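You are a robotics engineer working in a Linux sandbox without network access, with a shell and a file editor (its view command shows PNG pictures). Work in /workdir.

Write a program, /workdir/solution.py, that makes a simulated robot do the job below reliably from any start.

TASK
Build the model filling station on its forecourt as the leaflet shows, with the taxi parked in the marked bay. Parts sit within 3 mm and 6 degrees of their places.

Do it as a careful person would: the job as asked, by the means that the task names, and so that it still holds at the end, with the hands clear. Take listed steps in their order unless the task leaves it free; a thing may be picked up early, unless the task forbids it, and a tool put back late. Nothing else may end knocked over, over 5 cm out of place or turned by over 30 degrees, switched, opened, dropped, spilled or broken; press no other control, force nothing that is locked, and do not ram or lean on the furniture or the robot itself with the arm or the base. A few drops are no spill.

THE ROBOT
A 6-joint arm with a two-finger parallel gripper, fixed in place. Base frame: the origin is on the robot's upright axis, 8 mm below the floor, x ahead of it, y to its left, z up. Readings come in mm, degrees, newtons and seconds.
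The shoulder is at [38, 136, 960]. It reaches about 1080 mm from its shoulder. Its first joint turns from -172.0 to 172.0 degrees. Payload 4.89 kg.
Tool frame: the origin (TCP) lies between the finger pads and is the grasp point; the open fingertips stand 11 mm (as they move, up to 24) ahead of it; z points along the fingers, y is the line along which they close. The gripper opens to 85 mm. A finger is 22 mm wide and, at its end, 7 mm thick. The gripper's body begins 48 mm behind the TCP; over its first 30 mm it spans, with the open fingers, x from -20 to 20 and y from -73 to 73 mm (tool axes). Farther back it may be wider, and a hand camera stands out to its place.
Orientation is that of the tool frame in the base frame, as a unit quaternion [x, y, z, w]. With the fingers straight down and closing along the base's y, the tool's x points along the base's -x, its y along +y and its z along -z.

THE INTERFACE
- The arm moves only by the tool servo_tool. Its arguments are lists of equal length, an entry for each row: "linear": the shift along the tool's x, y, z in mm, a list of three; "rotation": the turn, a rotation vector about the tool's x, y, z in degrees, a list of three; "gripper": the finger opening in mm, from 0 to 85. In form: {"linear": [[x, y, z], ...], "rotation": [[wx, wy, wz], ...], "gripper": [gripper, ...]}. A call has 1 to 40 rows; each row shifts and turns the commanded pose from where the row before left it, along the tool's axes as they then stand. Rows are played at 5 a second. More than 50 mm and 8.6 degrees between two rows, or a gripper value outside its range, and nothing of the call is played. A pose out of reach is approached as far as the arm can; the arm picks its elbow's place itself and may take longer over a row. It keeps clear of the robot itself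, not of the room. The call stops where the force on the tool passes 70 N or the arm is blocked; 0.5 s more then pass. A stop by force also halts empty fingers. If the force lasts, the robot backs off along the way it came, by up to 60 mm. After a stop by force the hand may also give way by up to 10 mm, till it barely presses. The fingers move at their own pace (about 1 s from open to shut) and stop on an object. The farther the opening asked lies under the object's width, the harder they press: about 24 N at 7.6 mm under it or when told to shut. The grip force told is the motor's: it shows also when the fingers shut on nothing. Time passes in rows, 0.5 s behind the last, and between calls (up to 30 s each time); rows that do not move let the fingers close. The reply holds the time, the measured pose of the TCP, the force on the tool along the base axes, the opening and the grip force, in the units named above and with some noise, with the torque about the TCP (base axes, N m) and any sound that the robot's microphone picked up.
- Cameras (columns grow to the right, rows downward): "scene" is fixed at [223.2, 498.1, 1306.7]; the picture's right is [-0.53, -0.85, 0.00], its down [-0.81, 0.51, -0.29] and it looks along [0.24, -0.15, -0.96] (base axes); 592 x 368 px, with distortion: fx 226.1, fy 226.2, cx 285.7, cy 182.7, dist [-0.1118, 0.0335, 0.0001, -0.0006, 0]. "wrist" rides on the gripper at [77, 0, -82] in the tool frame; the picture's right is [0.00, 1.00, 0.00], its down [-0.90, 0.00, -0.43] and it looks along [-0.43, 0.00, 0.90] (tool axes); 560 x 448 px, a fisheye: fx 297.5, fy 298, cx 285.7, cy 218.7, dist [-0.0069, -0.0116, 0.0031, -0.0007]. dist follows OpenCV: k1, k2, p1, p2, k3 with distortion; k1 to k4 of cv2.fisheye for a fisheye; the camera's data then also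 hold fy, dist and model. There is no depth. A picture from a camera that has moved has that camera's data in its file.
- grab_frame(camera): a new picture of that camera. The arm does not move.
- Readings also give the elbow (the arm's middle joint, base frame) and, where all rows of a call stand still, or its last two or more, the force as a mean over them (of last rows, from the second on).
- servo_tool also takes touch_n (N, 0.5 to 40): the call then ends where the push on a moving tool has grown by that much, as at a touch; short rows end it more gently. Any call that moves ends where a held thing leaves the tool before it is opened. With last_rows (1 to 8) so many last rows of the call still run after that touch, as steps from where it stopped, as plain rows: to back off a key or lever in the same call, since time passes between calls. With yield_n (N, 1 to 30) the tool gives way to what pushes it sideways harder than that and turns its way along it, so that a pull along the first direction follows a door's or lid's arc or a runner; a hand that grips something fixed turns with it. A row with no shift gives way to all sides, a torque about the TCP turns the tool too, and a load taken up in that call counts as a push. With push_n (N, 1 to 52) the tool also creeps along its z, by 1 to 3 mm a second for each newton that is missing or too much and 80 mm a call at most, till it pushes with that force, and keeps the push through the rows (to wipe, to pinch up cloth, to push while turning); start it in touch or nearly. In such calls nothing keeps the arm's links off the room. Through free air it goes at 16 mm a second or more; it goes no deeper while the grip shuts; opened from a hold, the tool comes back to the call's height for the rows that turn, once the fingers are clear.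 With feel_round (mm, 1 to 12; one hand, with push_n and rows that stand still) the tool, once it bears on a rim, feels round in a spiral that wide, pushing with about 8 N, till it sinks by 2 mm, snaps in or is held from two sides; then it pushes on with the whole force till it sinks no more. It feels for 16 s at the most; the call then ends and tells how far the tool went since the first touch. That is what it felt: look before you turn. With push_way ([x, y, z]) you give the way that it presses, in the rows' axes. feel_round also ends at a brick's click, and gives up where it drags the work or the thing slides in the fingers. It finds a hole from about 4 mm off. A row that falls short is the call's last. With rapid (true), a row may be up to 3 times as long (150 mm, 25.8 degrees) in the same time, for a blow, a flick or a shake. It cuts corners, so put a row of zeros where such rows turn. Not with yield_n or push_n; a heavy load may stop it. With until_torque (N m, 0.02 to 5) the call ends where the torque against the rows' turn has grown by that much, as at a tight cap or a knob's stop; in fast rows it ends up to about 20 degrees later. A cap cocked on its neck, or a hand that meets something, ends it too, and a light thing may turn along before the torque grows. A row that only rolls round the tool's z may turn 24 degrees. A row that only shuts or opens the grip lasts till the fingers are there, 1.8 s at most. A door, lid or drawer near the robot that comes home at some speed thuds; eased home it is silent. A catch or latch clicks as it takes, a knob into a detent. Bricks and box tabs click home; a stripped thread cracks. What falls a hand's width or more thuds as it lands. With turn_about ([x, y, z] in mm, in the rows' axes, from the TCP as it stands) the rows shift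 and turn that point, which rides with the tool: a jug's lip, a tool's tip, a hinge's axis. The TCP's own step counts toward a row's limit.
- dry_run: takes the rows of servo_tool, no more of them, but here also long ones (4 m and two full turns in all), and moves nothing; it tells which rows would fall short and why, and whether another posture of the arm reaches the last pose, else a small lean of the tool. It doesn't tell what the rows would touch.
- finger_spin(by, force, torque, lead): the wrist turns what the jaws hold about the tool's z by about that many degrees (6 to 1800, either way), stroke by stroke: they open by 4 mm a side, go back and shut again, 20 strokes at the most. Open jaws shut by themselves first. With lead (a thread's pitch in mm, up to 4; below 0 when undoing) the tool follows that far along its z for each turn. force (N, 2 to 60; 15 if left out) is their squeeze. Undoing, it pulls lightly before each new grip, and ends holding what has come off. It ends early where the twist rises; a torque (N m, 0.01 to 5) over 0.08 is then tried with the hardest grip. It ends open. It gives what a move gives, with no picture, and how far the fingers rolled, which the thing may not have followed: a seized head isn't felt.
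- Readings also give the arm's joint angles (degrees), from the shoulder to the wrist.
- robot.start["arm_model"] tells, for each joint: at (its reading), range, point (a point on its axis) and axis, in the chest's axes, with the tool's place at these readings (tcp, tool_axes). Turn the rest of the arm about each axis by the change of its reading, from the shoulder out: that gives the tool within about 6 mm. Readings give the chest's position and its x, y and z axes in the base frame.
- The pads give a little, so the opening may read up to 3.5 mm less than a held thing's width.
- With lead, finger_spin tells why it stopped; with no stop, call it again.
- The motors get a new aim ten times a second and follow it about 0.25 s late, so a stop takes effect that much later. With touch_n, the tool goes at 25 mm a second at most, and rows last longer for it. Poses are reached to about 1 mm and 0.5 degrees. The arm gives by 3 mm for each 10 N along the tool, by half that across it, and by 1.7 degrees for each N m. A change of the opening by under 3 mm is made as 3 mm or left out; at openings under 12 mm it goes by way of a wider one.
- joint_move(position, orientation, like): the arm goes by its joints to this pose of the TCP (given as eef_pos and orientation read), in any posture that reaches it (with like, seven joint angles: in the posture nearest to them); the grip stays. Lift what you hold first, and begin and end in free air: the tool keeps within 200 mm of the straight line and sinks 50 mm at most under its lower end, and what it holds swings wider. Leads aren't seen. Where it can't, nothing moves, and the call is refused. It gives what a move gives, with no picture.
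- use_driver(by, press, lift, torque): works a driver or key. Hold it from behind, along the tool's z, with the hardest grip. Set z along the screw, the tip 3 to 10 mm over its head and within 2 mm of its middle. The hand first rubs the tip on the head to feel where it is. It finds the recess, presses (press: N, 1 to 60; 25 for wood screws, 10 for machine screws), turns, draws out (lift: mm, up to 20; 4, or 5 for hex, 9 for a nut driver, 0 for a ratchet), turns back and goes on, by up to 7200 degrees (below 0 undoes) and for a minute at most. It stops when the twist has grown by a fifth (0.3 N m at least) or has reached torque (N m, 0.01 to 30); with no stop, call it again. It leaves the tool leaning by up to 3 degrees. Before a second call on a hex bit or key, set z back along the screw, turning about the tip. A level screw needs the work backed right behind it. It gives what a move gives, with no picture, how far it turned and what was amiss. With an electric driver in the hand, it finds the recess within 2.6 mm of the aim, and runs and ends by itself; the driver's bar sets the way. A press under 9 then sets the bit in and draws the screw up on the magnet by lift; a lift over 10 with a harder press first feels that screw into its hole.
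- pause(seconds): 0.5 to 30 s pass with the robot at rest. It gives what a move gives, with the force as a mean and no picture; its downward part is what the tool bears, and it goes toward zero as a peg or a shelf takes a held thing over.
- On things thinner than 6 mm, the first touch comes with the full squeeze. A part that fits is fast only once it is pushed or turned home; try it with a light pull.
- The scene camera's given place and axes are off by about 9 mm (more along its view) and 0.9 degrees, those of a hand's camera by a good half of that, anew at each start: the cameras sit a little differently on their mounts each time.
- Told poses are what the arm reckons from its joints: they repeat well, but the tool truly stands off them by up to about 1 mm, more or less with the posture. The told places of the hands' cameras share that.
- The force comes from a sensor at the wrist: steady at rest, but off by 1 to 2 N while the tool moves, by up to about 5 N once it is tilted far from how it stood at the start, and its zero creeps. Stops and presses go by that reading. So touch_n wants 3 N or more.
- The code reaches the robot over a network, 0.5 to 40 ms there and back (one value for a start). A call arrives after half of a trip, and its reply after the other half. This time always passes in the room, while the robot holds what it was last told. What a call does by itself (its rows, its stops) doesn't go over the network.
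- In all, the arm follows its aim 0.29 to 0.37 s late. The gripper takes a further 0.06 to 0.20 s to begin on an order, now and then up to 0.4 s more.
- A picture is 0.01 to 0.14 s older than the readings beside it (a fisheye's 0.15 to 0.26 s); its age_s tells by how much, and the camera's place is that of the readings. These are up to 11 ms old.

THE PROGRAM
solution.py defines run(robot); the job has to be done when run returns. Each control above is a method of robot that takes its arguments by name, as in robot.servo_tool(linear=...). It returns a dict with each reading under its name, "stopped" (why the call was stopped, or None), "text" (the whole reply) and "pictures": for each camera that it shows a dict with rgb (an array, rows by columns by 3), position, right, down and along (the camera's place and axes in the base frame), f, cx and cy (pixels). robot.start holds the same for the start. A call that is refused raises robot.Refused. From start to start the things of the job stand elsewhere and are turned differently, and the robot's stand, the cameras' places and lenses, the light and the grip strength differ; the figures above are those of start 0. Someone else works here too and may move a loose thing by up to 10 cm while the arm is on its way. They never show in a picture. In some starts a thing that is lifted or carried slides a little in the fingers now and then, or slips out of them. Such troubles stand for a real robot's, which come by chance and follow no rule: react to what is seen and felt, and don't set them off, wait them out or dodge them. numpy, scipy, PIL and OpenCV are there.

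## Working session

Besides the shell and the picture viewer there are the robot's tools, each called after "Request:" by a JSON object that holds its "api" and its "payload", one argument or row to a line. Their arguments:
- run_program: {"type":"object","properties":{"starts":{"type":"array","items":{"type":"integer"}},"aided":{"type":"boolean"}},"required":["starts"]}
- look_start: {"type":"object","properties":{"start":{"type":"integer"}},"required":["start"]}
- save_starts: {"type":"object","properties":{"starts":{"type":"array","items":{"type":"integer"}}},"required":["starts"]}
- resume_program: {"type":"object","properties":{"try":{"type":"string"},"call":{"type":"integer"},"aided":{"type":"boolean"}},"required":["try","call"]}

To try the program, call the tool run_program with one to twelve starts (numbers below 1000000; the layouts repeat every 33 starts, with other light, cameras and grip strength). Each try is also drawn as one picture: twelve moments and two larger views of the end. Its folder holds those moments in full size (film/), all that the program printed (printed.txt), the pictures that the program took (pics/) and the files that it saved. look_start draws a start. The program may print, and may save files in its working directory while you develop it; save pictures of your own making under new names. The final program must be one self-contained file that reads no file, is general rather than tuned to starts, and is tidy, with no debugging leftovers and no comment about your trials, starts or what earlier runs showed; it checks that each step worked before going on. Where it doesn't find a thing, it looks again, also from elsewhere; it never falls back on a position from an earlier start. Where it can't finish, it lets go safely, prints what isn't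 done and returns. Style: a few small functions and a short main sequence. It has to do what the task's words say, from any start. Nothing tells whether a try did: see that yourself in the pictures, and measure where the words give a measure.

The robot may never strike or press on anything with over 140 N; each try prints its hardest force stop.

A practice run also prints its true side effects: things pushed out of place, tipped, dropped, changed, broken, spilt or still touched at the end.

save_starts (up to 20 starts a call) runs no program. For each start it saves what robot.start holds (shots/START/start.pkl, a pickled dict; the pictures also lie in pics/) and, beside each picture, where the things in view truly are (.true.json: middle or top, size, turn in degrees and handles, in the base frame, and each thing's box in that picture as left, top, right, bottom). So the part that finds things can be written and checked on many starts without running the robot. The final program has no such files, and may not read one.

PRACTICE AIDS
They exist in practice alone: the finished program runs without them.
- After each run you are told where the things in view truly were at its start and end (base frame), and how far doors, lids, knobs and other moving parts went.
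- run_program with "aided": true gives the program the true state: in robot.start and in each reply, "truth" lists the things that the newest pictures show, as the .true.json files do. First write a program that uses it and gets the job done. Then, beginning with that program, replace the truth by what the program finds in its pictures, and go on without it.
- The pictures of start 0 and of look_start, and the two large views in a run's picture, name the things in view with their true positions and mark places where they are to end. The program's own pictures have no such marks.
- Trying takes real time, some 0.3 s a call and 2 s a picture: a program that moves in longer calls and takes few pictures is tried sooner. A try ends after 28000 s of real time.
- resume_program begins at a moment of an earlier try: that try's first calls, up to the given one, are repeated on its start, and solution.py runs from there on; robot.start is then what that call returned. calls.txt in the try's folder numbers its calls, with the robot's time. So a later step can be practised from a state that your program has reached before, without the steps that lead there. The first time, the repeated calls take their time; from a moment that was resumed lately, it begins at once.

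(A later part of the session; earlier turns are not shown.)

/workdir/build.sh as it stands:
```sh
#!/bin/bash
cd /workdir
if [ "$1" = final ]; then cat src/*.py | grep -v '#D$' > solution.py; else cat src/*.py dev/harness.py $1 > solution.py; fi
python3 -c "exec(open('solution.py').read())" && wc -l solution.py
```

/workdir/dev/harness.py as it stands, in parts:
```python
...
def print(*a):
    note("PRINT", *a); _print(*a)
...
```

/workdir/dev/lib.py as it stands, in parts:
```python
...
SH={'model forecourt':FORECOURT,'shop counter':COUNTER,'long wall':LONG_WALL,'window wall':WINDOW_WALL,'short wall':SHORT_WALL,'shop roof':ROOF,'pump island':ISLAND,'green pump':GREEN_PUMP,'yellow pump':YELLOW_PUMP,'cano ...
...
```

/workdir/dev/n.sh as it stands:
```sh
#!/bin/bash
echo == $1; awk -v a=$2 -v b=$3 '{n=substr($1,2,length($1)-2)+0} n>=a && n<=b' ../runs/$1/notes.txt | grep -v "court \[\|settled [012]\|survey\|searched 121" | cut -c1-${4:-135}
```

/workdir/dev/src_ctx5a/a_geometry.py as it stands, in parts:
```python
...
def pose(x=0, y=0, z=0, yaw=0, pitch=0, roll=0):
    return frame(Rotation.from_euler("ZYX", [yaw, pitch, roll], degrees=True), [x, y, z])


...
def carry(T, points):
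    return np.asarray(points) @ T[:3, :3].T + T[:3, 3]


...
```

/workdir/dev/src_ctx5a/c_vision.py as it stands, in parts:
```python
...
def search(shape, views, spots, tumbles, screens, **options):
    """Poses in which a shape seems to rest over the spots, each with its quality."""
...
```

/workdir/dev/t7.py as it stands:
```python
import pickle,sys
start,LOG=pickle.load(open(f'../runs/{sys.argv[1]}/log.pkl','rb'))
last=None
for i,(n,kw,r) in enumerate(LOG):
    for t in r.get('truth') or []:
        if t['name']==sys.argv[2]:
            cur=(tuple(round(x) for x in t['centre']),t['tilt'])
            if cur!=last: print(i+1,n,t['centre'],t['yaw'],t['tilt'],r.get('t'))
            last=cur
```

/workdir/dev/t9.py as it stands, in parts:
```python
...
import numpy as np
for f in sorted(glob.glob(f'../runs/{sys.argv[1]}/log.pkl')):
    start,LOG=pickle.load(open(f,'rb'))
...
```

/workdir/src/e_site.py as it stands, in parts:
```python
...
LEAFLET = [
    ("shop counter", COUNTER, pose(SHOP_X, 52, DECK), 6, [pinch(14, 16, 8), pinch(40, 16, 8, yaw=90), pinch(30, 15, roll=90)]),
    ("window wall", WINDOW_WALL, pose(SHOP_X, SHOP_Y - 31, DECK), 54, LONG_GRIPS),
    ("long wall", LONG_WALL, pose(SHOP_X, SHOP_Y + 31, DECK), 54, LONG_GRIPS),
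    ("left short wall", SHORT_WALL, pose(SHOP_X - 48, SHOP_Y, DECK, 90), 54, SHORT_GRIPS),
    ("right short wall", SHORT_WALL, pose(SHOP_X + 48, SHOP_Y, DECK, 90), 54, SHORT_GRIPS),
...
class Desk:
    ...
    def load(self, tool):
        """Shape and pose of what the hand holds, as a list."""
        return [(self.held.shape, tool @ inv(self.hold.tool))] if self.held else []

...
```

Request:
{"api": "resume_program", "payload": {
  "try": "017_start201",
  "call": 495,
  "aided": true
}}

```text
start 201: the program ran to its end; ended at 1313 s after 221 calls; force stops 0; side effects: none; picture: runs/022_start201/film.png
truly, at the start (base frame, mm): model forecourt middle [676.0, 564.0, 779.0], turned -51.0 degrees; shop counter middle [786.0, 147.0, 764.0], turned -153.0 degrees; long wall middle [792.0, 348.0, 779.0], turned -51.0 degrees; window wall middle [745.0, 311.0, 779.0], turned -51.0 degrees; short wall middle [664.0, 284.0, 779.0], turned -51.0 degrees; short wall middle [701.0, 237.0, 779.0], turned -51.0 degrees; shop roof middle [849.0, 230.0, 763.0], turned -51.0 degrees; pump island middle [378.0, 678.0, 756.0], turned -57.0 degrees; green pump middle [321.0, 604.0, 774.0], turned -41.0 degrees; yellow pump middle [273.0, 668.0, 774.0], turned -61.0 degrees; canopy column middle [293.0, 783.0, 788.0], turned -53.0 degrees; canopy column middle [225.0, 732.0, 788.0], turned -53.0 degrees; forecourt canopy middle [555.0, 865.0, 757.0], turned -75.0 degrees; pole sign middle [345.0, 784.0, 795.0], turned 20.0 degrees; model taxi middle [707.0, 132.0, 766.0], turned -57.0 degrees; blue parts tray middle [347.0, 711.0, 751.0], turned -53.0 degrees
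truly, at the end (base frame, mm): model forecourt middle [674.0, 560.0, 779.0], turned -52.0 degrees; window wall middle [735.0, 509.0, 791.0], turned -53.0 degrees; short wall middle [730.0, 566.0, 791.0], turned -53.0 degrees; short wall middle [788.0, 490.0, 791.0], turned -53.0 degrees; shop roof middle [760.0, 528.0, 831.0], turned -53.0 degrees; pump island middle [613.0, 604.0, 768.0], turned -52.0 degrees; green pump middle [602.0, 617.0, 795.0], turned -52.0 degrees; yellow pump middle [623.0, 591.0, 795.0], turned -53.0 degrees; canopy column middle [644.0, 564.0, 809.0], turned -61.0 degrees; canopy column middle [582.0, 644.0, 809.0], turned -55.0 degrees; forecourt canopy middle [612.0, 604.0, 856.0], turned -53.0 degrees; pole sign middle [660.0, 689.0, 807.0], turned -52.0 degrees; model taxi middle [677.0, 469.0, 778.0], turned -52.0 degrees; model filling station leaflet middle [870.0, 697.0, 877.0], turned -51.0 degrees; blue parts tray middle [347.0, 711.0, 751.0], turned -53.0 degrees
[]
```

```bash
cd /workdir/dev && ./n.sh 022_start201 30 230 150; grep "court" ../runs/022_start201/notes.txt; python3 t7.py 022_start201 "model forecourt"
```

```text
== 022_start201
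[32] inspect taxi [0.45] err[-0.6 0.5 -0.5] -0.3 mytilt 0 tilt 0
[32] seat miss [-0.59 0.65 0.6 0. 0. -0.28]
[38] inspect green pump [0.43] err[ 0. -0. -1.4] 0.2 mytilt 0 tilt 0
[38] seat miss [-0.19 -0.13 0.49 0. 0. 0.28]
[44] searched 7569 0.09 [0.09 0.09 0.08 0.05 0.05]
[44] searched 5290 0.09 [0.15 0.13 0.11 0.11 0.07]
[44] inspect yellow pump [0.15] err[-0.7 -0.8 -0.8] -0.1 mytilt 17 tilt 17
[50] searched 7569 0.24 [0.06 0.05 0.03 0.03 0.03]
[50] searched 5290 0.24 [0.15 0.06 0.06 0.06 0.06]
[50] inspect yellow pump [0.24] err[-0.4 -0.4 -1.1] -0.0 mytilt 17 tilt 17
[50] seat miss [ 0.66 0.31 3.86 16.94 2.25 0.74]
[56] inspect left column [0.54] err[-0.5 -0.5 0. ] -1.1 mytilt 0 tilt 0
[56] seat miss [-0.36 -0.79 0.64 -0. -0. -3.02]
[62] inspect right column [0.52] err[-0.5 -0.5 0.9] 5.2 mytilt 0 tilt 0
[62] seat miss [-0.58 -0.28 1.51 -0. -0. -1.77]
[68] inspect canopy [0.62] err[-0.8 0. -0.6] 0.1 mytilt 0 tilt 0
[68] seat miss [ 0.06 -0.64 0.02 -0. -0. 0.17]
[74] inspect pole sign [0.48] err[-0.8 -0.4 -0.1] -0.9 mytilt 0 tilt 0
[74] seat miss [-0.52 -0.98 0.77 -0. -0. -0.79]
[80] searched 7569 0.25 [0.07 0.06 0.06 0.05 0.05]
[80] searched 5290 0.25 [0.15 0.08 0.07 0.07 0.06]
[80] inspect yellow pump [0.25] err[-0.9 -0.4 -0.9] 0.2 mytilt 17 tilt 17
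[80] seat miss [ 0.89 0.65 4.08 16.94 2.29 0.96]
[86] inspect canopy [0.64] err[-0.5 0.4 -1. ] 0.2 mytilt 0 tilt 0
[86] plan False 8 [ 0. 0. 89.97] [ 0.07 0.11 82.12]
[89] last look 0.66 err[-0.4 0.2 -0.9] 0.2 mytilt 0 tilt 0
[92] gripped 8.00 28.30 [0.2, 0.1, -1.2] [ 0.04 -0.22 0.73 0.1 -0.05 -0.04]
[95] set down [ 0.35 0.2 -7.01 -0.07 0.12 0.03]
[103] inspect yellow pump [0.41] err[-0.7 -0.5 -0.9] 0.3 mytilt 17 tilt 17
[103] seat miss [ 0.7 0.56 4.12 16.94 2.3 1.06]
[103] plan False 14 [13.5 13.02 87.81] [-0.93 2.09 52.3 ]
[106] last look 0.31 err[-0.5 -0.5 -1. ] -0.2 mytilt 17 tilt 17
[109] gripped 14.00 28.50 [-3.7, -2.4, 0.7] [ 0.22 -1.45 0.81 0.52 0.3 0.13]
[112] set down [ 0.98 -0.23 0.33 0.25 -0.06 0.14]
[120] inspect yellow pump [0.33] err[-0.5 -0.1 -1.2] 1.5 mytilt 0 tilt 0
[120] plan True 14 [ 0.08 0.04 52.24] [ 0.07 -0.07 89. ]
[123] last look 0.35 err[-0.5 -0.1 -1. ] 1.5 mytilt 0 tilt 0
[127] gripped 14.00 28.70 [0.2, 0.6, -0.4] [-0.17 -0.04 0.78 0.16 0.07 -0.11]
[131] load err[-0.1 -0.1 -1.4] 0.2 mytilt 0 tilt 0
[135] load err[-0.8 -0.2 -1.2] -0.3 mytilt 0 tilt 0
[137] probe [0 0] [ 0.56 0.36 -0.69 0.1 -0.03 0.02] [0.5, 0.8, -0.9] True
[145] inspect yellow pump [0.44] err[-0.5 -0.3 -0.3] -0.4 mytilt 0 tilt 0
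[145] seat miss [ 0.3 -0.18 1.41 0. -0. -0.76]
[151] inspect canopy [0.73] err[-0.7 -0.3 -0.4] -0.5 mytilt 0 tilt 0
[151] plan True 8 [ 0.1 0.08 82.42] [ 0.03 -0.03 90.74]
[154] last look 0.78 err[-0.4 -0.4 -0.7] -0.6 mytilt 0 tilt 0
[157] gripped 8.00 28.50 [-0.3, 0.8, -0.4] [-0.22 -0.16 0.08 -0.17 0.15 -0.14]
[161] load err[ 0.3 -0.3 -0.8] 0.5 mytilt 0 tilt 0
[165] load err[-0.1 0.3 1.8] 0.5 mytilt 0 tilt 0
[167] probe [0 0] [ 0.4 0.11 -2.6 -0.16 0.09 -0.06] [-0.1, 0.2, -0.3] True
[171] probe [0. 3.2] [-0.84 -0.14 -8.31 0.15 -0.07 0.05] [-0.1, 0.5, -0.2] True
[175] probe [0 0] [ 0.53 -0.05 -2.7 0.05 -0.01 -0.06] [-0.5, 0.9, -0.4] True
[183] inspect canopy [0.63] err[-0.1 0.3 -0.9] 0.2 mytilt 0 tilt 0
[183] seat miss [-0.68 -0.23 -0.54 0. -0. -0.27]
[189] inspect green pump [0.43] err[-0.1 0.3 -1.2] -1.2 mytilt 0 tilt 0
[189] seat miss [-0.09 -0.29 0.5 -0. -0. -0.68]
[195] inspect yellow pump [0.27] err[-0.4 -0.1 -1.2] -0.3 mytilt 0 tilt 0
[195] seat miss [ 0.58 -0.15 0.43 -0. -0. -0.75]
[201] inspect left column [0.54] err[-1.1 0.3 0.2] 0.4 mytilt 0 tilt 0
[201] seat miss [-0.3 -0.54 0.58 -0. -0. -2.08]
[207] inspect right column [0.48] err[-0.9 -0.5 0.6] -5.6 mytilt 0 tilt 0
[207] seat miss [-0.34 -0.26 0.94 0. -0. 0.96]
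[213] inspect canopy [0.63] err[-0.2 0.5 -0.7] 0.2 mytilt 0 tilt 0
[213] seat miss [-0.94 -0.2 -0.35 -0. -0. -0.28]
[219] inspect pole sign [0.51] err[-0.2 -0.1 -0.2] -0.9 mytilt 0 tilt 0
[219] seat miss [-0.7 -0.74 0.44 -0. -0. -0.42]
[220] PRINT []
[220] cpu 53.74
[17] court [-0.29 0.74 -0.04 -0.02] 0.82
[21] court [ 0.02 0.22 -0.1 -0. ] 0.85
[131] court [-0.19 1.03 -0. -0.38] 0.94
[135] court [ 0.24 0.35 0.17 -0.15] 0.98
[161] court [-0.12 0.41 0.01 0.11] 0.95
[165] court [ 0.25 -0.07 0.08 -0.03] 0.92
1 servo_tool [672.0, 559.0, 779.0] -52.0 0 899.3
109 servo_tool [674.0, 560.0, 779.0] -52.0 0 1121.7
```

```bash
cd /workdir && ./build.sh && cat > dev/end.py <<'E'
"""worst true seat errors at the last sighting of each part"""
from lib import *
H={'shop counter':-3.5,'long wall':12,'window wall':12,'short wall':12,'shop roof':52,'pump island':-11,'green pump':15.5,'yellow pump':15.5,'canopy column':30,'forecourt canopy':77,'pole sign':28,'model taxi':-1.5}
for f in sorted(glob.glob(f'../runs/{sys.argv[1]}/log.pkl')):
    st,LOG=pickle.load(open(f,'rb')); last={}; F0=None
    for n,kw,r in LOG:
        T=r.get('truth') or []; F=[t for t in T if t['name']=='model forecourt']
        if not F: continue
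        F=F[0]; F0=F0 or F; Fl=F; C=pose(*F['centre'],F['yaw'])
        for t in T:
            if t['name'] in H:
                p=carry(inv(C),t['centre']); seats_=[(norm(p[:2]-s[:2,3]),nm) for nm,sh,s,*_ in LEAFLET if sh is SH[t['name']]]
                d,nm=min(seats_); per=SH[t['name']].period
                last[nm]=(round(d,1),round(p[2]-H[t['name']],1),0 if per<90 else (t['yaw']-F['yaw']+per/2)%per-per/2,t['tilt'])
    bad={k:tuple(map(float,v)) for k,v in last.items() if v[0]>2.2 or abs(v[1])>1.5 or abs(v[2])>2 or v[3]>2}
    N=open(f.replace('log.pkl','notes.txt')).read()
    print(f.split('/')[2],len(last),'court moved',round(norm(np.subtract(Fl['centre'],F0['centre']))),'max',max(v[0] for v in last.values()),bad,'review',re.findall(r'inspect [a-z ]+ \[([\d.]+)\]',N)[-6:])
E
cd dev; python3 end.py "017*"
```

```text
1303 solution.py
017_start198 14 court moved 0 max 1.7 {} review ['0.72', '0.57', '0.69', '0.55', '0.42', '0.39']
017_start199 14 court moved 21 max 1.7 {} review ['0.6', '0.49', '0.37', '0.46', '0.4', '0.39']
017_start200 14 court moved 16 max 0.8 {} review ['0.72', '0.63', '0.6', '0.5', '0.46', '0.41']
017_start201 14 court moved 6 max 8.1 {'yellow pump': (8.1, 2.5, 1.0, 17.0)} review ['0.74', '0.59', '0.62', '0.49', '0.41', '0.44']
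017_start202 14 court moved 1 max 1.6 {} review ['0.61', '0.6', '0.55', '0.44', '0.48', '0.47']
017_start203 14 court moved 0 max 2.1 {} review ['0.76', '0.58', '0.56', '0.48', '0.47', '0.43']
017_start204 14 court moved 6 max 0.9 {} review ['0.7', '0.68', '0.51', '0.56', '0.44', '0.4']
017_start205 14 court moved 5 max 1.4 {} review ['0.7', '0.6', '0.43', '0.5', '0.37', '0.36']
017_start206 14 court moved 6 max 1.2 {} review ['0.61', '0.5', '0.47', '0.45', '0.46', '0.41']
017_start207 14 court moved 20 max 1.2 {} review ['0.76', '0.64', '0.51', '0.43', '0.43', '0.44']
017_start208 14 court moved 5 max 1.4 {} review ['0.76', '0.66', '0.47', '0.54', '0.42', '0.4']
017_start209 14 court moved 6 max 2.3 {'roof': (2.3, 0.0, 0.0, 0.0)} review ['0.65', '0.58', '0.52', '0.39', '0.38', '0.35']
```

Request:
{"api": "run_program", "payload": {
  "starts": [210,211,212,213,234,237,238,239,241,242,243,246],
  "aided": true
}}

```text
start 210: the program ran to its end; ended at 1110 s after 600 calls; force stops 0; side effects: none; picture: runs/023_start210/film.png
truly, at the start (base frame, mm): model forecourt middle [661.0, 637.0, 766.0], turned -46.0 degrees; shop counter middle [764.0, 304.0, 750.0], turned -137.0 degrees; long wall middle [817.0, 440.0, 766.0], turned -50.0 degrees; window wall middle [771.0, 401.0, 766.0], turned -50.0 degrees; short wall middle [691.0, 372.0, 766.0], turned -50.0 degrees; short wall middle [729.0, 326.0, 766.0], turned -50.0 degrees; shop roof middle [845.0, 266.0, 750.0], turned -144.0 degrees; pump island middle [347.0, 719.0, 743.0], turned -52.0 degrees; green pump middle [297.0, 640.0, 760.0], turned -36.0 degrees; yellow pump middle [243.0, 700.0, 760.0], turned -56.0 degrees; canopy column middle [253.0, 816.0, 775.0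], turned -48.0 degrees; canopy column middle [190.0, 759.0, 775.0], turned -48.0 degrees; forecourt canopy middle [535.0, 857.0, 744.0], turned 133.0 degrees; pole sign middle [411.0, 976.0, 778.0], turned -88.0 degrees; model taxi middle [744.0, 196.0, 752.0], turned 153.0 degrees
truly, at the end (base frame, mm): model forecourt middle [636.0, 613.0, 766.0], turned -46.0 degrees; shop counter middle [727.0, 593.0, 762.0], turned -46.0 degrees; window wall middle [702.0, 568.0, 778.0], turned -46.0 degrees; short wall middle [758.0, 555.0, 778.0], turned -46.0 degrees; short wall middle [691.0, 624.0, 778.0], turned -46.0 degrees; shop roof middle [725.0, 590.0, 818.0], turned 134.0 degrees; pump island middle [570.0, 649.0, 755.0], turned -46.0 degrees; green pump middle [558.0, 661.0, 781.0], turned -46.0 degrees; yellow pump middle [582.0, 637.0, 781.0], turned -46.0 degrees; canopy column middle [605.0, 612.0, 796.0], turned -56.0 degrees; canopy column middle [535.0, 686.0, 796.0], turned -45.0 degrees; forecourt canopy middle [570.0, 650.0, 843.0], turned 134.0 degrees; pole sign middle [609.0, 739.0, 794.0], turned -46.0 degrees; model taxi middle [648.0, 522.0, 764.0], turned -46.0 degrees; model filling station leaflet middle [822.0, 813.0, 863.0], turned -43.0 degrees; blue parts tray middle [313.0, 749.0, 738.0], turned -48.0 degrees
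pump island: it seems to have been moved
The filling station is built and the taxi is parked.

start 211: the program ran to its end; ended at 1103 s after 609 calls; force stops 0; side effects: none; picture: runs/023_start211/film.png
truly, at the start (base frame, mm): model forecourt middle [575.0, 652.0, 783.0], turned -44.0 degrees; shop counter middle [725.0, 293.0, 768.0], turned -111.0 degrees; long wall middle [716.0, 454.0, 783.0], turned -45.0 degrees; window wall middle [673.0, 412.0, 783.0], turned -45.0 degrees; short wall middle [596.0, 377.0, 783.0], turned -45.0 degrees; short wall middle [638.0, 334.0, 783.0], turned -45.0 degrees; shop roof middle [785.0, 342.0, 767.0], turned -45.0 degrees; pump island middle [285.0, 738.0, 760.0], turned -49.0 degrees; green pump middle [239.0, 657.0, 778.0], turned -33.0 degrees; yellow pump middle [182.0, 713.0, 778.0], turned -53.0 degrees; canopy column middle [186.0, 830.0, 792.0], turned -45.0 degrees; canopy column middle [126.0, 770.0, 792.0], turned -45.0 degrees; forecourt canopy middle [389.0, 970.0, 761.0], turned 136.0 degrees; pole sign middle [261.0, 935.0, 799.0], turned -134.0 degrees; model taxi middle [654.0, 230.0, 770.0], turned -51.0 degrees; blue parts tray middle [250.0, 766.0, 755.0], turned -45.0 degrees
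truly, at the end (base frame, mm): model forecourt middle [552.0, 627.0, 783.0], turned -45.0 degrees; shop counter middle [644.0, 609.0, 780.0], turned -45.0 degrees; window wall middle [619.0, 584.0, 795.0], turned -45.0 degrees; short wall middle [606.0, 640.0, 795.0], turned -45.0 degrees; short wall middle [675.0, 573.0, 795.0], turned -45.0 degrees; shop roof middle [642.0, 606.0, 835.0], turned -45.0 degrees; pump island middle [485.0, 661.0, 772.0], turned -45.0 degrees; green pump middle [473.0, 674.0, 799.0], turned -45.0 degrees; yellow pump middle [497.0, 649.0, 799.0], turned -45.0 degrees; canopy column middle [449.0, 698.0, 813.0], turned -57.0 degrees; canopy column middle [521.0, 626.0, 813.0], turned -54.0 degrees; forecourt canopy middle [485.0, 662.0, 860.0], turned 135.0 degrees; pole sign middle [521.0, 753.0, 811.0], turned -45.0 degrees; model taxi middle [567.0, 536.0, 782.0], turned -45.0 degrees; model filling station leaflet middle [769.0, 792.0, 881.0], turned -42.0 degrees; blue parts tray middle [250.0, 766.0, 755.0], turned -45.0 degrees
canopy: it seems to have been moved
canopy: there is no way to take it
The filling station is built and the taxi is parked.

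start 212: the program ran to its end; ended at 983 s after 546 calls; force stops 0; side effects: none; picture: runs/023_start212/film.png
truly, at the start (base frame, mm): model forecourt middle [656.0, 652.0, 778.0], turned -44.0 degrees; shop counter middle [684.0, 189.0, 759.0], turned 109.0 degrees; long wall middle [644.0, 355.0, 778.0], turned 46.0 degrees; window wall middle [687.0, 313.0, 778.0], turned 46.0 degrees; short wall middle [724.0, 236.0, 778.0], turned 46.0 degrees; short wall middle [765.0, 279.0, 778.0], turned 46.0 degrees; shop roof middle [755.0, 426.0, 762.0], turned 46.0 degrees; pump island middle [362.0, 729.0, 755.0], turned -48.0 degrees; green pump middle [317.0, 647.0, 772.0], turned -32.0 degrees; yellow pump middle [260.0, 703.0, 772.0], turned -52.0 degrees; canopy column middle [261.0, 820.0, 787.0], turned -44.0 degrees; canopy column middle [202.0, 759.0, 787.0], turned -44.0 degrees; forecourt canopy middle [417.0, 791.0, 760.0], turned -41.0 degrees; pole sign middle [420.0, 918.0, 790.0], turned -10.0 degrees; model taxi middle [869.0, 297.0, 765.0], turned 40.0 degrees; blue parts tray middle [772.0, 328.0, 750.0], turned 46.0 degrees
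truly, at the end (base frame, mm): model forecourt middle [633.0, 627.0, 778.0], turned -44.0 degrees; window wall middle [700.0, 584.0, 790.0], turned -44.0 degrees; short wall middle [688.0, 640.0, 790.0], turned 136.0 degrees; shop roof middle [722.0, 607.0, 830.0], turned -44.0 degrees; pump island middle [566.0, 661.0, 767.0], turned -44.0 degrees; green pump middle [554.0, 673.0, 793.0], turned -44.0 degrees; yellow pump middle [578.0, 649.0, 793.0], turned -44.0 degrees; canopy column middle [529.0, 697.0, 808.0], turned -45.0 degrees; canopy column middle [602.0, 626.0, 808.0], turned -42.0 degrees; forecourt canopy middle [566.0, 661.0, 855.0], turned -44.0 degrees; pole sign middle [602.0, 752.0, 806.0], turned -45.0 degrees; model taxi middle [649.0, 536.0, 777.0], turned -44.0 degrees; model filling station leaflet middle [817.0, 827.0, 876.0], turned -49.0 degrees; blue parts tray middle [326.0, 757.0, 750.0], turned -44.0 degrees
The filling station is built and the taxi is parked.

start 213: the program ran to its end; ended at 1060 s after 571 calls; force stops 0; side effects: none; picture: runs/023_start213/film.png
truly, at the start (base frame, mm): model forecourt middle [643.0, 655.0, 783.0], turned -45.0 degrees; shop counter middle [772.0, 279.0, 768.0], turned 173.0 degrees; long wall middle [792.0, 447.0, 783.0], turned -44.0 degrees; window wall middle [750.0, 404.0, 783.0], turned -44.0 degrees; short wall middle [673.0, 368.0, 783.0], turned -44.0 degrees; short wall middle [716.0, 326.0, 783.0], turned -44.0 degrees; shop roof middle [863.0, 337.0, 767.0], turned -44.0 degrees; pump island middle [345.0, 744.0, 760.0], turned -48.0 degrees; green pump middle [300.0, 662.0, 778.0], turned -32.0 degrees; yellow pump middle [243.0, 718.0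, 778.0], turned -52.0 degrees; canopy column middle [244.0, 835.0, 792.0], turned -44.0 degrees; canopy column middle [185.0, 774.0, 792.0], turned -44.0 degrees; forecourt canopy middle [400.0, 806.0, 765.0], turned -41.0 degrees; pole sign middle [498.0, 929.0, 795.0], turned -173.0 degrees; model taxi middle [734.0, 222.0, 770.0], turned -50.0 degrees; blue parts tray middle [309.0, 772.0, 755.0], turned -44.0 degrees
truly, at the end (base frame, mm): model forecourt middle [619.0, 630.0, 783.0], turned -45.0 degrees; shop counter middle [711.0, 611.0, 780.0], turned 135.0 degrees; window wall middle [686.0, 587.0, 795.0], turned -46.0 degrees; short wall middle [675.0, 643.0, 795.0], turned -45.0 degrees; short wall middle [742.0, 575.0, 795.0], turned -45.0 degrees; shop roof middle [709.0, 608.0, 835.0], turned -45.0 degrees; pump island middle [553.0, 666.0, 772.0], turned -45.0 degrees; green pump middle [541.0, 678.0, 799.0], turned -45.0 degrees; yellow pump middle [565.0, 654.0, 799.0], turned -45.0 degrees; canopy column middle [517.0, 702.0, 813.0], turned -41.0 degrees; canopy column middle [589.0, 630.0, 813.0], turned -53.0 degrees; forecourt canopy middle [553.0, 666.0, 860.0], turned -45.0 degrees; pole sign middle [590.0, 757.0, 811.0], turned -45.0 degrees; model taxi middle [634.0, 539.0, 782.0], turned -45.0 degrees; model filling station leaflet middle [780.0, 866.0, 881.0], turned -42.0 degrees; blue parts tray middle [309.0, 773.0, 755.0], turned -44.0 degrees
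The filling station is built and the taxi is parked.

start 234: the program ran to its end; ended at 1075 s after 602 calls; force stops 0; side effects: none; picture: runs/023_start234/film.png
truly, at the start (base frame, mm): model forecourt middle [676.0, 564.0, 781.0], turned -51.0 degrees; shop counter middle [786.0, 147.0, 765.0], turned -153.0 degrees; long wall middle [792.0, 348.0, 781.0], turned -51.0 degrees; window wall middle [745.0, 311.0, 781.0], turned -51.0 degrees; short wall middle [664.0, 284.0, 781.0], turned -51.0 degrees; short wall middle [701.0, 237.0, 781.0], turned -51.0 degrees; shop roof middle [849.0, 230.0, 765.0], turned -51.0 degrees; pump island middle [378.0, 678.0, 758.0], turned -57.0 degrees; green pump middle [321.0, 604.0, 775.0], turned -41.0 degrees; yellow pump middle [273.0, 668.0, 775.0], turned -61.0 degrees; canopy column middle [293.0, 783.0, 790.0], turned -53.0 degrees; canopy column middle [225.0, 732.0, 790.0], turned -53.0 degrees; forecourt canopy middle [555.0, 865.0, 759.0], turned -75.0 degrees; pole sign middle [345.0, 784.0, 797.0], turned 20.0 degrees; model taxi middle [707.0, 132.0, 767.0], turned -57.0 degrees; blue parts tray middle [750.0, 225.0, 753.0], turned -51.0 degrees
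truly, at the end (base frame, mm): model forecourt middle [650.0, 543.0, 781.0], turned -51.0 degrees; window wall middle [711.0, 493.0, 793.0], turned -51.0 degrees; short wall middle [706.0, 550.0, 793.0], turned -51.0 degrees; shop roof middle [736.0, 512.0, 833.0], turned -51.0 degrees; pump island middle [588.0, 585.0, 770.0], turned -52.0 degrees; green pump middle [577.0, 598.0, 796.0], turned -52.0 degrees; yellow pump middle [598.0, 571.0, 796.0], turned -52.0 degrees; canopy column middle [619.0, 545.0, 811.0], turned -45.0 degrees; canopy column middle [556.0, 625.0, 811.0], turned -54.0 degrees; forecourt canopy middle [588.0, 585.0, 858.0], turned -51.0 degrees; pole sign middle [633.0, 671.0, 809.0], turned -51.0 degrees; model taxi middle [655.0, 451.0, 779.0], turned -51.0 degrees; model filling station leaflet middle [870.0, 697.0, 878.0], turned -51.0 degrees; blue parts tray middle [347.0, 711.0, 753.0], turned -53.0 degrees
The filling station is built and the taxi is parked.

start 237: the program ran to its end; ended at 996 s after 545 calls; force stops 0; side effects: none; picture: runs/023_start237/film.png
truly, at the start (base frame, mm): model forecourt middle [556.0, 667.0, 777.0], turned -40.0 degrees; shop counter middle [665.0, 339.0, 762.0], turned 43.0 degrees; long wall middle [716.0, 482.0, 777.0], turned -43.0 degrees; window wall middle [675.0, 438.0, 777.0], turned -43.0 degrees; short wall middle [599.0, 400.0, 777.0], turned -43.0 degrees; short wall middle [643.0, 359.0, 777.0], turned -43.0 degrees; shop roof middle [789.0, 373.0, 761.0], turned -43.0 degrees; pump island middle [265.0, 738.0, 754.0], turned -44.0 degrees; green pump middle [226.0, 653.0, 771.0], turned -28.0 degrees; yellow pump middle [165.0, 705.0, 771.0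], turned -48.0 degrees; canopy column middle [159.0, 822.0, 786.0], turned -40.0 degrees; canopy column middle [104.0, 757.0, 786.0], turned -40.0 degrees; forecourt canopy middle [317.0, 803.0, 759.0], turned -37.0 degrees; pole sign middle [371.0, 932.0, 789.0], turned -49.0 degrees; model taxi middle [664.0, 255.0, 764.0], turned -49.0 degrees; blue parts tray middle [693.0, 354.0, 749.0], turned -43.0 degrees
truly, at the end (base frame, mm): model forecourt middle [534.0, 641.0, 777.0], turned -41.0 degrees; window wall middle [605.0, 604.0, 789.0], turned -41.0 degrees; short wall middle [588.0, 658.0, 789.0], turned -41.0 degrees; shop roof middle [625.0, 628.0, 829.0], turned -41.0 degrees; pump island middle [465.0, 671.0, 766.0], turned -41.0 degrees; green pump middle [452.0, 682.0, 792.0], turned -41.0 degrees; yellow pump middle [478.0, 660.0, 792.0], turned -41.0 degrees; canopy column middle [503.0, 638.0, 807.0], turned -48.0 degrees; canopy column middle [426.0, 704.0, 807.0], turned -51.0 degrees; forecourt canopy middle [465.0, 671.0, 854.0], turned -41.0 degrees; pole sign middle [495.0, 764.0, 805.0], turned -41.0 degrees; model taxi middle [556.0, 552.0, 776.0], turned -41.0 degrees; model filling station leaflet middle [725.0, 838.0, 875.0], turned -39.0 degrees; blue parts tray middle [230.0, 766.0, 749.0], turned -40.0 degrees
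The filling station is built and the taxi is parked.

start 238: the program ran to its end; ended at 1019 s after 568 calls; force stops 0; side effects: none; picture: runs/023_start238/film.png
truly, at the start (base frame, mm): model forecourt middle [630.0, 675.0, 773.0], turned -48.0 degrees; shop counter middle [715.0, 320.0, 757.0], turned -164.0 degrees; long wall middle [748.0, 462.0, 773.0], turned -48.0 degrees; window wall middle [703.0, 422.0, 773.0], turned -48.0 degrees; short wall middle [624.0, 391.0, 773.0], turned -48.0 degrees; short wall middle [664.0, 346.0, 773.0], turned -48.0 degrees; shop roof middle [811.0, 347.0, 757.0], turned -48.0 degrees; pump island middle [342.0, 773.0, 750.0], turned -52.0 degrees; green pump middle [291.0, 695.0, 767.0], turned -36.0 degrees; yellow pump middle [238.0, 755.0, 767.0], turned -56.0 degrees; canopy column middle [248.0, 871.0, 782.0], turned -48.0 degrees; canopy column middle [185.0, 814.0, 782.0], turned -48.0 degrees; forecourt canopy middle [402.0, 831.0, 755.0], turned -45.0 degrees; pole sign middle [480.0, 923.0, 785.0], turned 56.0 degrees; model taxi middle [675.0, 241.0, 759.0], turned -54.0 degrees; blue parts tray middle [713.0, 337.0, 745.0], turned -48.0 degrees
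truly, at the end (base frame, mm): model forecourt middle [605.0, 652.0, 773.0], turned -49.0 degrees; window wall middle [669.0, 605.0, 785.0], turned -49.0 degrees; short wall middle [661.0, 661.0, 785.0], turned -49.0 degrees; shop roof middle [692.0, 625.0, 825.0], turned -49.0 degrees; pump island middle [541.0, 692.0, 762.0], turned -49.0 degrees; canopy column middle [574.0, 653.0, 803.0], turned -49.0 degrees; canopy column middle [508.0, 730.0, 803.0], turned -52.0 degrees; forecourt canopy middle [541.0, 692.0, 850.0], turned -49.0 degrees; pole sign middle [583.0, 780.0, 801.0], turned 131.0 degrees; model taxi middle [614.0, 560.0, 771.0], turned -48.0 degrees; model filling station leaflet middle [836.0, 792.0, 871.0], turned -50.0 degrees; blue parts tray middle [308.0, 804.0, 745.0], turned -48.0 degrees
The filling station is built and the taxi is parked.

start 239: the program ran to its end; ended at 1393 s after 724 calls; force stops 0; side effects: none; picture: runs/023_start239/film.png
truly, at the start (base frame, mm): model forecourt middle [554.0, 690.0, 765.0], turned -43.0 degrees; shop counter middle [625.0, 330.0, 750.0], turned -47.0 degrees; long wall middle [723.0, 508.0, 765.0], turned -41.0 degrees; window wall middle [683.0, 463.0, 765.0], turned -41.0 degrees; short wall middle [608.0, 423.0, 765.0], turned -41.0 degrees; short wall middle [653.0, 383.0, 765.0], turned -41.0 degrees; shop roof middle [799.0, 401.0, 749.0], turned -41.0 degrees; pump island middle [250.0, 765.0, 742.0], turned -44.0 degrees; green pump middle [210.0, 680.0, 760.0], turned -28.0 degrees; yellow pump middle [149.0, 732.0, 760.0], turned -48.0 degrees; canopy column middle [144.0, 849.0, 774.0], turned -40.0 degrees; canopy column middle [88.0, 784.0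, 774.0], turned -40.0 degrees; forecourt canopy middle [301.0, 830.0, 747.0], turned -37.0 degrees; pole sign middle [284.0, 943.0, 777.0], turned -96.0 degrees; model taxi middle [706.0, 258.0, 752.0], turned -135.0 degrees; blue parts tray middle [703.0, 379.0, 737.0], turned -41.0 degrees
truly, at the end (base frame, mm): model forecourt middle [531.0, 664.0, 765.0], turned -43.0 degrees; shop counter middle [623.0, 650.0, 762.0], turned -43.0 degrees; window wall middle [599.0, 624.0, 777.0], turned -43.0 degrees; short wall middle [586.0, 680.0, 777.0], turned -43.0 degrees; shop roof middle [622.0, 646.0, 817.0], turned -43.0 degrees; pump island middle [463.0, 697.0, 754.0], turned -43.0 degrees; green pump middle [451.0, 709.0, 781.0], turned -43.0 degrees; yellow pump middle [476.0, 686.0, 781.0], turned -43.0 degrees; canopy column middle [427.0, 732.0, 795.0], turned -44.0 degrees; canopy column middle [500.0, 662.0, 795.0], turned -40.0 degrees; forecourt canopy middle [463.0, 697.0, 842.0], turned -43.0 degrees; pole sign middle [497.0, 789.0, 793.0], turned -43.0 degrees; model taxi middle [548.0, 575.0, 764.0], turned -43.0 degrees; model filling station leaflet middle [735.0, 854.0, 863.0], turned -42.0 degrees; blue parts tray middle [212.0, 791.0, 737.0], turned -40.0 degrees
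shop counter: it has slipped
green pump: it was not found
taxi: the arm was stopped on its way (stopped in row 4: the held thing left the tool; the commanded pose is now the measured one)
The filling station is built and the taxi is parked.

start 241: the program ran to its end; ended at 1086 s after 610 calls; force stops 0; side effects: none; picture: runs/023_start241/film.png
truly, at the start (base frame, mm): model forecourt middle [613.0, 681.0, 777.0], turned -53.0 degrees; shop counter middle [736.0, 280.0, 762.0], turned -43.0 degrees; long wall middle [744.0, 459.0, 777.0], turned -51.0 degrees; window wall middle [697.0, 422.0, 777.0], turned -51.0 degrees; short wall middle [616.0, 395.0, 777.0], turned -51.0 degrees; short wall middle [653.0, 348.0, 777.0], turned -51.0 degrees; shop roof middle [801.0, 341.0, 761.0], turned -51.0 degrees; pump island middle [315.0, 800.0, 754.0], turned -56.0 degrees; green pump middle [259.0, 725.0, 771.0], turned -40.0 degrees; yellow pump middle [210.0, 789.0, 771.0], turned -60.0 degrees; canopy column middle [228.0, 904.0, 786.0], turned -52.0 degrees; canopy column middle [161.0, 852.0, 786.0], turned -52.0 degrees; forecourt canopy middle [379.0, 853.0, 759.0], turned -49.0 degrees; pole sign middle [306.0, 984.0, 793.0], turned -9.0 degrees; model taxi middle [658.0, 243.0, 764.0], turned -57.0 degrees; blue parts tray middle [702.0, 336.0, 749.0], turned -51.0 degrees
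truly, at the end (base frame, mm): model forecourt middle [587.0, 659.0, 777.0], turned -53.0 degrees; window wall middle [647.0, 608.0, 789.0], turned -53.0 degrees; short wall middle [643.0, 664.0, 789.0], turned -53.0 degrees; shop roof middle [672.0, 626.0, 829.0], turned -53.0 degrees; pump island middle [526.0, 703.0, 766.0], turned -53.0 degrees; green pump middle [516.0, 717.0, 792.0], turned -53.0 degrees; yellow pump middle [536.0, 690.0, 792.0], turned -53.0 degrees; canopy column middle [557.0, 662.0, 807.0], turned -56.0 degrees; canopy column middle [495.0, 744.0, 807.0], turned -56.0 degrees; forecourt canopy middle [526.0, 703.0, 854.0], turned -52.0 degrees; pole sign middle [574.0, 788.0, 805.0], turned -52.0 degrees; model taxi middle [590.0, 567.0, 776.0], turned -52.0 degrees; model filling station leaflet middle [822.0, 804.0, 875.0], turned -52.0 degrees; blue parts tray middle [283.0, 833.0, 749.0], turned -52.0 degrees
The filling station is built and the taxi is parked.

start 242: the program ran to its end; ended at 1040 s after 575 calls; force stops 0; side effects: none; picture: runs/023_start242/film.png
truly, at the start (base frame, mm): model forecourt middle [738.0, 589.0, 782.0], turned -50.0 degrees; shop counter middle [875.0, 170.0, 767.0], turned 84.0 degrees; long wall middle [871.0, 377.0, 782.0], turned -50.0 degrees; window wall middle [826.0, 338.0, 782.0], turned -50.0 degrees; short wall middle [745.0, 309.0, 782.0], turned -50.0 degrees; short wall middle [784.0, 263.0, 782.0], turned -50.0 degrees; shop roof middle [931.0, 260.0, 766.0], turned -50.0 degrees; pump island middle [456.0, 689.0, 759.0], turned -52.0 degrees; green pump middle [405.0, 611.0, 777.0], turned -36.0 degrees; yellow pump middle [352.0, 670.0,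 777.0], turned -56.0 degrees; canopy column middle [362.0, 787.0, 791.0], turned -48.0 degrees; canopy column middle [299.0, 730.0, 791.0], turned -48.0 degrees; forecourt canopy middle [583.0, 902.0, 760.0], turned 119.0 degrees; pole sign middle [617.0, 774.0, 794.0], turned 100.0 degrees; model taxi middle [741.0, 190.0, 769.0], turned -44.0 degrees
truly, at the end (base frame, mm): model forecourt middle [711.0, 566.0, 782.0], turned -50.0 degrees; window wall middle [774.0, 518.0, 794.0], turned -50.0 degrees; short wall middle [768.0, 574.0, 794.0], turned -50.0 degrees; shop roof middle [797.0, 537.0, 834.0], turned -50.0 degrees; pump island middle [648.0, 607.0, 771.0], turned -50.0 degrees; canopy column middle [681.0, 567.0, 812.0], turned -60.0 degrees; forecourt canopy middle [648.0, 607.0, 859.0], turned 130.0 degrees; pole sign middle [692.0, 694.0, 810.0], turned 131.0 degrees; model taxi middle [719.0, 474.0, 781.0], turned -49.0 degrees; model filling station leaflet middle [897.0, 783.0, 880.0], turned -50.0 degrees; blue parts tray middle [423.0, 720.0, 754.0], turned -48.0 degrees
taxi: the fingers met something
The filling station is built and the taxi is parked.

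start 243: the program ran to its end; ended at 1023 s after 570 calls; force stops 0; side effects: none; picture: runs/023_start243/film.png
truly, at the start (base frame, mm): model forecourt middle [661.0, 637.0, 772.0], turned -46.0 degrees; shop counter middle [764.0, 304.0, 756.0], turned -137.0 degrees; long wall middle [816.0, 440.0, 772.0], turned -50.0 degrees; window wall middle [771.0, 401.0, 772.0], turned -50.0 degrees; short wall middle [690.0, 372.0, 772.0], turned -50.0 degrees; short wall middle [729.0, 327.0, 772.0], turned -50.0 degrees; shop roof middle [845.0, 266.0, 756.0], turned -144.0 degrees; pump island middle [347.0, 719.0, 749.0], turned -52.0 degrees; green pump middle [296.0, 640.0, 766.0], turned -36.0 degrees; yellow pump middle [243.0, 700.0, 766.0], turned -56.0 degrees; canopy column middle [253.0, 816.0, 781.0], turned -48.0 degrees; canopy column middle [190.0, 759.0, 781.0], turned -48.0 degrees; forecourt canopy middle [535.0, 857.0, 750.0], turned 133.0 degrees; pole sign middle [410.0, 976.0, 784.0], turned -88.0 degrees; model taxi middle [744.0, 196.0, 758.0], turned 153.0 degrees; blue parts tray middle [778.0, 316.0, 744.0], turned -50.0 degrees
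truly, at the end (base frame, mm): model forecourt middle [638.0, 613.0, 772.0], turned -46.0 degrees; window wall middle [704.0, 569.0, 784.0], turned -47.0 degrees; short wall middle [759.0, 555.0, 784.0], turned -47.0 degrees; short wall middle [693.0, 625.0, 784.0], turned -47.0 degrees; shop roof middle [726.0, 591.0, 824.0], turned 133.0 degrees; pump island middle [572.0, 650.0, 761.0], turned -46.0 degrees; green pump middle [560.0, 662.0, 787.0], turned -47.0 degrees; yellow pump middle [584.0, 638.0, 787.0], turned -46.0 degrees; canopy column middle [608.0, 613.0, 802.0], turned -40.0 degrees; canopy column middle [537.0, 687.0, 802.0], turned -58.0 degrees; forecourt canopy middle [572.0, 650.0, 849.0], turned 133.0 degrees; pole sign middle [611.0, 740.0, 800.0], turned -46.0 degrees; model taxi middle [649.0, 522.0, 770.0], turned -46.0 degrees; model filling station leaflet middle [821.0, 814.0, 869.0], turned -43.0 degrees; blue parts tray middle [313.0, 749.0, 744.0], turned -48.0 degrees; radiator grille middle [496.0, 665.0, 498.0], turned -54.0 degrees
pump island: the arm was stopped on its way (stopped in row 5: the held thing left the tool; the commanded pose is now the measured one)
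The filling station is built and the taxi is parked.

start 246: the program ran to its end; ended at 1033 s after 563 calls; force stops 0; side effects: none; picture: runs/023_start246/film.png
truly, at the start (base frame, mm): model forecourt middle [643.0, 655.0, 765.0], turned -45.0 degrees; shop counter middle [772.0, 279.0, 750.0], turned 173.0 degrees; long wall middle [792.0, 447.0, 765.0], turned -44.0 degrees; window wall middle [750.0, 404.0, 765.0], turned -44.0 degrees; short wall middle [673.0, 368.0, 765.0], turned -44.0 degrees; short wall middle [716.0, 326.0, 765.0], turned -44.0 degrees; shop roof middle [863.0, 337.0, 749.0], turned -44.0 degrees; pump island middle [345.0, 744.0, 742.0], turned -48.0 degrees; green pump middle [300.0, 662.0, 759.0], turned -32.0 degrees; yellow pump middle [243.0, 718.0, 759.0], turned -52.0 degrees; canopy column middle [244.0, 835.0, 774.0], turned -44.0 degrees; canopy column middle [185.0, 774.0, 774.0], turned -44.0 degrees; forecourt canopy middle [400.0, 806.0, 747.0], turned -41.0 degrees; pole sign middle [498.0, 929.0, 777.0], turned -173.0 degrees; model taxi middle [734.0, 222.0, 752.0], turned -50.0 degrees; blue parts tray middle [765.0, 320.0, 737.0], turned -44.0 degrees
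truly, at the end (base frame, mm): model forecourt middle [620.0, 630.0, 765.0], turned -45.0 degrees; shop counter middle [712.0, 611.0, 762.0], turned 135.0 degrees; window wall middle [687.0, 586.0, 777.0], turned -45.0 degrees; short wall middle [676.0, 642.0, 777.0], turned -45.0 degrees; short wall middle [743.0, 575.0, 777.0], turned -45.0 degrees; shop roof middle [710.0, 609.0, 817.0], turned -45.0 degrees; pump island middle [554.0, 666.0, 754.0], turned -45.0 degrees; green pump middle [542.0, 678.0, 780.0], turned -46.0 degrees; yellow pump middle [566.0, 654.0, 780.0], turned -45.0 degrees; canopy column middle [590.0, 630.0, 795.0], turned -49.0 degrees; canopy column middle [518.0, 702.0, 795.0], turned -56.0 degrees; forecourt canopy middle [555.0, 666.0, 842.0], turned -45.0 degrees; pole sign middle [591.0, 756.0, 793.0], turned -45.0 degrees; model taxi middle [634.0, 539.0, 764.0], turned -45.0 degrees; model filling station leaflet middle [780.0, 866.0, 863.0], turned -42.0 degrees; blue parts tray middle [309.0, 772.0, 737.0], turned -44.0 degrees
The filling station is built and the taxi is parked.
```

```bash
cd /workdir/dev && python3 end.py "023*"; grep -h "PRINT" ../runs/023_start{211,239}/notes.txt | cut -c1-100
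```

```text
023_start210 14 court moved 35 max 1.8 {} review ['0.47', '0.33', '0.53', '0.47', '0.63', '0.51']
023_start211 14 court moved 34 max 1.5 {} review ['0.49', '0.4', '0.57', '0.51', '0.59', '0.5']
023_start212 14 court moved 34 max 1.6 {} review ['0.4', '0.29', '0.47', '0.46', '0.64', '0.49']
023_start213 14 court moved 35 max 1.3 {} review ['0.43', '0.33', '0.55', '0.52', '0.6', '0.39']
023_start234 14 court moved 33 max 1.4 {} review ['0.5', '0.36', '0.54', '0.54', '0.64', '0.49']
023_start237 14 court moved 34 max 2.0 {} review ['0.48', '0.31', '0.51', '0.44', '0.66', '0.53']
023_start238 14 court moved 34 max 1.2 {} review ['0.41', '0.36', '0.5', '0.52', '0.63', '0.41']
023_start239 14 court moved 35 max 1.9 {} review ['0.42', '0.36', '0.55', '0.48', '0.72', '0.57']
023_start241 14 court moved 34 max 1.2 {} review ['0.48', '0.32', '0.56', '0.5', '0.67', '0.49']
023_start242 14 court moved 35 max 1.2 {} review ['0.44', '0.29', '0.51', '0.5', '0.62', '0.49']
023_start243 14 court moved 33 max 2.3 {'taxi': (2.3, -0.5, 0.0, 0.0)} review ['0.41', '0.33', '0.52', '0.54', '0.67', '0.41']
023_start246 14 court moved 34 max 1.6 {} review ['0.45', '0.39', '0.55', '0.54', '0.6', '0.48']
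[450] PRINT canopy: it seems to have been moved
[462] PRINT canopy: there is no way to take it
[609] PRINT The filling station is built and the taxi is parked.
[72] PRINT shop counter: it has slipped
[375] PRINT green pump: it was not found
[610] PRINT taxi: the arm was stopped on its way (stopped in row 4: the held thing left the tool; th
[724] PRINT The filling station is built and the taxi is parked.
```

```bash
cd /workdir/dev && ./n.sh 023_start211 440 500 140; grep "survey" ../runs/023_start239/notes.txt | grep green | cut -c1-140;  ./n.sh 023_start239 330 420 140; python3 - <<'E'
import glob,re,numpy as np
np.set_printoptions(suppress=True,precision=1,linewidth=170)
D={}
for f in sorted(glob.glob('../runs/0[12][1473]_*/notes.txt')):
    L=open(f).read().split('\n'); last={}
    for a,b in zip(L,L[1:]):
        m=re.search(r'inspect ([a-z ]+) \[',a)
        if m and 'seat miss' in b: last[m.group(1)]=np.array(b.split('miss [')[1].strip('] ').split(),float)
    for k,v in last.items(): D.setdefault(k,[]).append(v)
for k,v in D.items():
    v=np.array(v); print(k.ljust(17),len(v),'mean',v.mean(0)[[0,1,2,5]],'sd',v.std(0)[[0,1,2,5]],'top',np.sort(np.linalg.norm(v[:,:3],axis=1))[-4:])
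E
```

```text
== 023_start211
[441] inspect right column [0.38] err[-0.2 0.6 1.6] -4.4 mytilt 0 tilt 0
[441] seat miss [-0.15 -0.21 0.22 -0. -0. 0.93]
[447] inspect canopy [0.64] err[-0.7 0.4 1.9] 0.2 mytilt 0 tilt 0
[447] plan False 60 [ 8.37 -44.47 20.21] [ -2.46 -44.97 -5.93]
[450] last look -0.01 err[-44.6 -26.4 1.5] -0.9 mytilt 0 tilt 0
[450] PRINT canopy: it seems to have been moved
[456] searched 6090 -0.03 [0.66 0.64 0.64 0.64 0.64]
[456] inspect canopy [0.66] err[-0.9 0.9 1.3] 0.1 mytilt 0 tilt 0
[462] inspect canopy [0.68] err[-0.6 0.9 0.9] 0.2 mytilt 0 tilt 0
[462] PRINT canopy: there is no way to take it
[468] inspect canopy [0.61] err[-0.9 0.6 1.2] 0.2 mytilt 0 tilt 0
[468] plan False 60 [ 8.26 -50.54 17.32] [ -2.92 -50.96 -6.12]
[471] last look 0.21 err[-1.1 0.5 1.7] 0.3 mytilt 0 tilt 0
[474] gripped 60.10 42.90 [-1.7, 0.9, -1.0] [ 0.36 -0.65 0.52 -0.14 -0.15 -0. ]
[477] set down [-0.59 0.4 0.31 0.07 0.1 0.03]
[485] inspect canopy [0.65] err[0.4 0.9 1.1] -0.2 mytilt 0 tilt 0
[485] plan True 8 [-0.01 -0.01 85.77] [ 0. -0. 91.87]
[488] last look 0.73 err[0.4 0.8 1.3] -0.2 mytilt 0 tilt 0
[491] gripped 8.10 43.60 [-0.3, 0.0, -0.1] [ 0.03 -0.12 0.06 0.17 0.06 0.07]
[495] load err[-0.8 0.9 0.5] -0.3 mytilt 0 tilt 0
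[499] load err[-0. 0.6 0.8] -0.3 mytilt 0 tilt 0
[45] survey green pump [0.09 0.08 0.06 0.06 0.05] None
[45] survey green pump [0.09 0.08 0.06 0.06 0.05] None
[45] survey green pump [0.16 0.16 0.11 0.09 0.08] err[ 528.1 -546.2 -17. ] 83.8 mytilt 90 tilt 0
[357] survey green pump [0.24 0.09 0.07 0.05 0.05] None
[357] survey green pump [0.09 0.07 0.05 0.05 0.05] None
[357] survey green pump [0.21 0.14 0.14 0.13 0.12] err[436.4 -51.4 -4.2] -23.0 mytilt 90 tilt 0
[408] survey green pump [0.33 0.33 0.05 0.05 0.05] err[0.5 0.7 1.6] -1.4 mytilt 0 tilt 0
== 023_start239
[330] searched 2233 0.06 [0.07 0.05 0.04 0.04 0.04]
[330] searched 5290 0.07 [0.05 0.05 0.05 0.05 0.05]
[330] inspect green pump [0.07] err[ 456.9 -468. -21. ] -68.7 mytilt 82 tilt 0
[363] searched 7569 0.00 [0.08 0.07 0.06 0.06 0.06]
[363] searched 5290 0.08 [0.09 0.08 0.07 0.07 0.07]
[363] inspect green pump [0.09] err[393.3 -93.6 58.2] 76.4 mytilt 90 tilt 0
[369] searched 2146 0.08 [0.06 0.06 0.06 0.06 0.05]
[369] searched 5290 0.08 [0.06 0.06 0.05 0.05 0.05]
[369] inspect green pump [0.08] err[ 533.4 -551. -18.6] 79.7 mytilt 90 tilt 0
[375] searched 5046 0.07 [0.05 0.05 0.05 0.05 0.04]
[375] searched 5290 0.07 [0.09 0.08 0.07 0.07 0.06]
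[375] inspect green pump [0.09] err[334.4 199.7 28.1] -22.0 mytilt 30 tilt 0
[375] PRINT green pump: it was not found
[381] searched 7569 0.00 [0.09 0.08 0.08 0.07 0.07]
[381] searched 5290 0.09 [0.12 0.1 0.08 0.05 0.05]
[381] inspect green pump [0.12] err[473.3 -66.4 22.1] -70.3 mytilt 31 tilt 0
[414] inspect green pump [0.36] err[0.5 0.6 1.5] -1.6 mytilt 0 tilt 0
[414] plan True 14 [ 0. -0. -83.98] [ 0. -0. -85.62]
[417] last look 0.46 err[0.5 0.8 1.2] -1.2 mytilt 0 tilt 0
[420] gripped 14.00 24.70 [0.1, 0.1, 0.5] [ 0.2 -0.88 1.53 0.22 -0.06 0.2 ]
shop counter      48 mean [ 0.  -0.2 -0.7 -0. ] sd [0.3 0.4 0.4 0.3] top [1.4 1.4 1.4 1.5]
window wall       48 mean [-0.  -0.4 -0.6 -0. ] sd [0.3 0.3 0.5 0.2] top [1.7 1.7 1.9 2.1]
long wall         48 mean [ 0.  -0.3 -0.3  0.1] sd [0.6 0.4 0.8 0.2] top [1.9 2.  2.3 2.3]
left short wall   48 mean [ 0.  -0.   0.   0.1] sd [0.3 0.2 0.3 0.2] top [0.9 1.  1.  1.5]
right short wall  48 mean [-0.  -0.  -0.3 -0. ] sd [0.4 0.3 0.4 0.2] top [1.1 1.2 1.3 2. ]
roof              48 mean [-0.2  0.   0.2  0.1] sd [0.4 0.4 0.3 0.2] top [1.  1.1 1.1 1.2]
pump island       46 mean [0.1 0.  0.3 0.1] sd [0.3 0.2 0.3 0.2] top [0.9 0.9 1.  1.2]
green pump        46 mean [ 0.1  0.   0.6 -0.5] sd [0.4 0.5 0.3 0.8] top [1.4 1.5 1.5 1.7]
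yellow pump       46 mean [ 0.1 -0.   0.7 -0.1] sd [0.4 0.4 0.4 0.7] top [1.4 1.4 1.4 1.6]
left column       46 mean [ 0.1  0.1  0.3 -0.3] sd [0.3 0.6 0.3 1.9] top [1.4 1.6 1.6 2.1]
right column      46 mean [0.  0.  0.3 0.1] sd [0.4 0.4 0.3 2.7] top [1.2 1.4 1.5 1.6]
canopy            45 mean [ 0.  -0.1 -0.6 -0. ] sd [0.4 0.5 0.3 0.2] top [1.3 1.3 1.4 1.4]
pole sign         45 mean [ 0.1  0.1  0.4 -0.2] sd [0.4 0.4 0.3 0.3] top [1.2 1.2 1.2 1.7]
taxi              45 mean [ 0.1  0.6  0.2 -0.1] sd [0.4 0.6 0.4 0.2] top [1.5 1.6 1.6 3.8]
```

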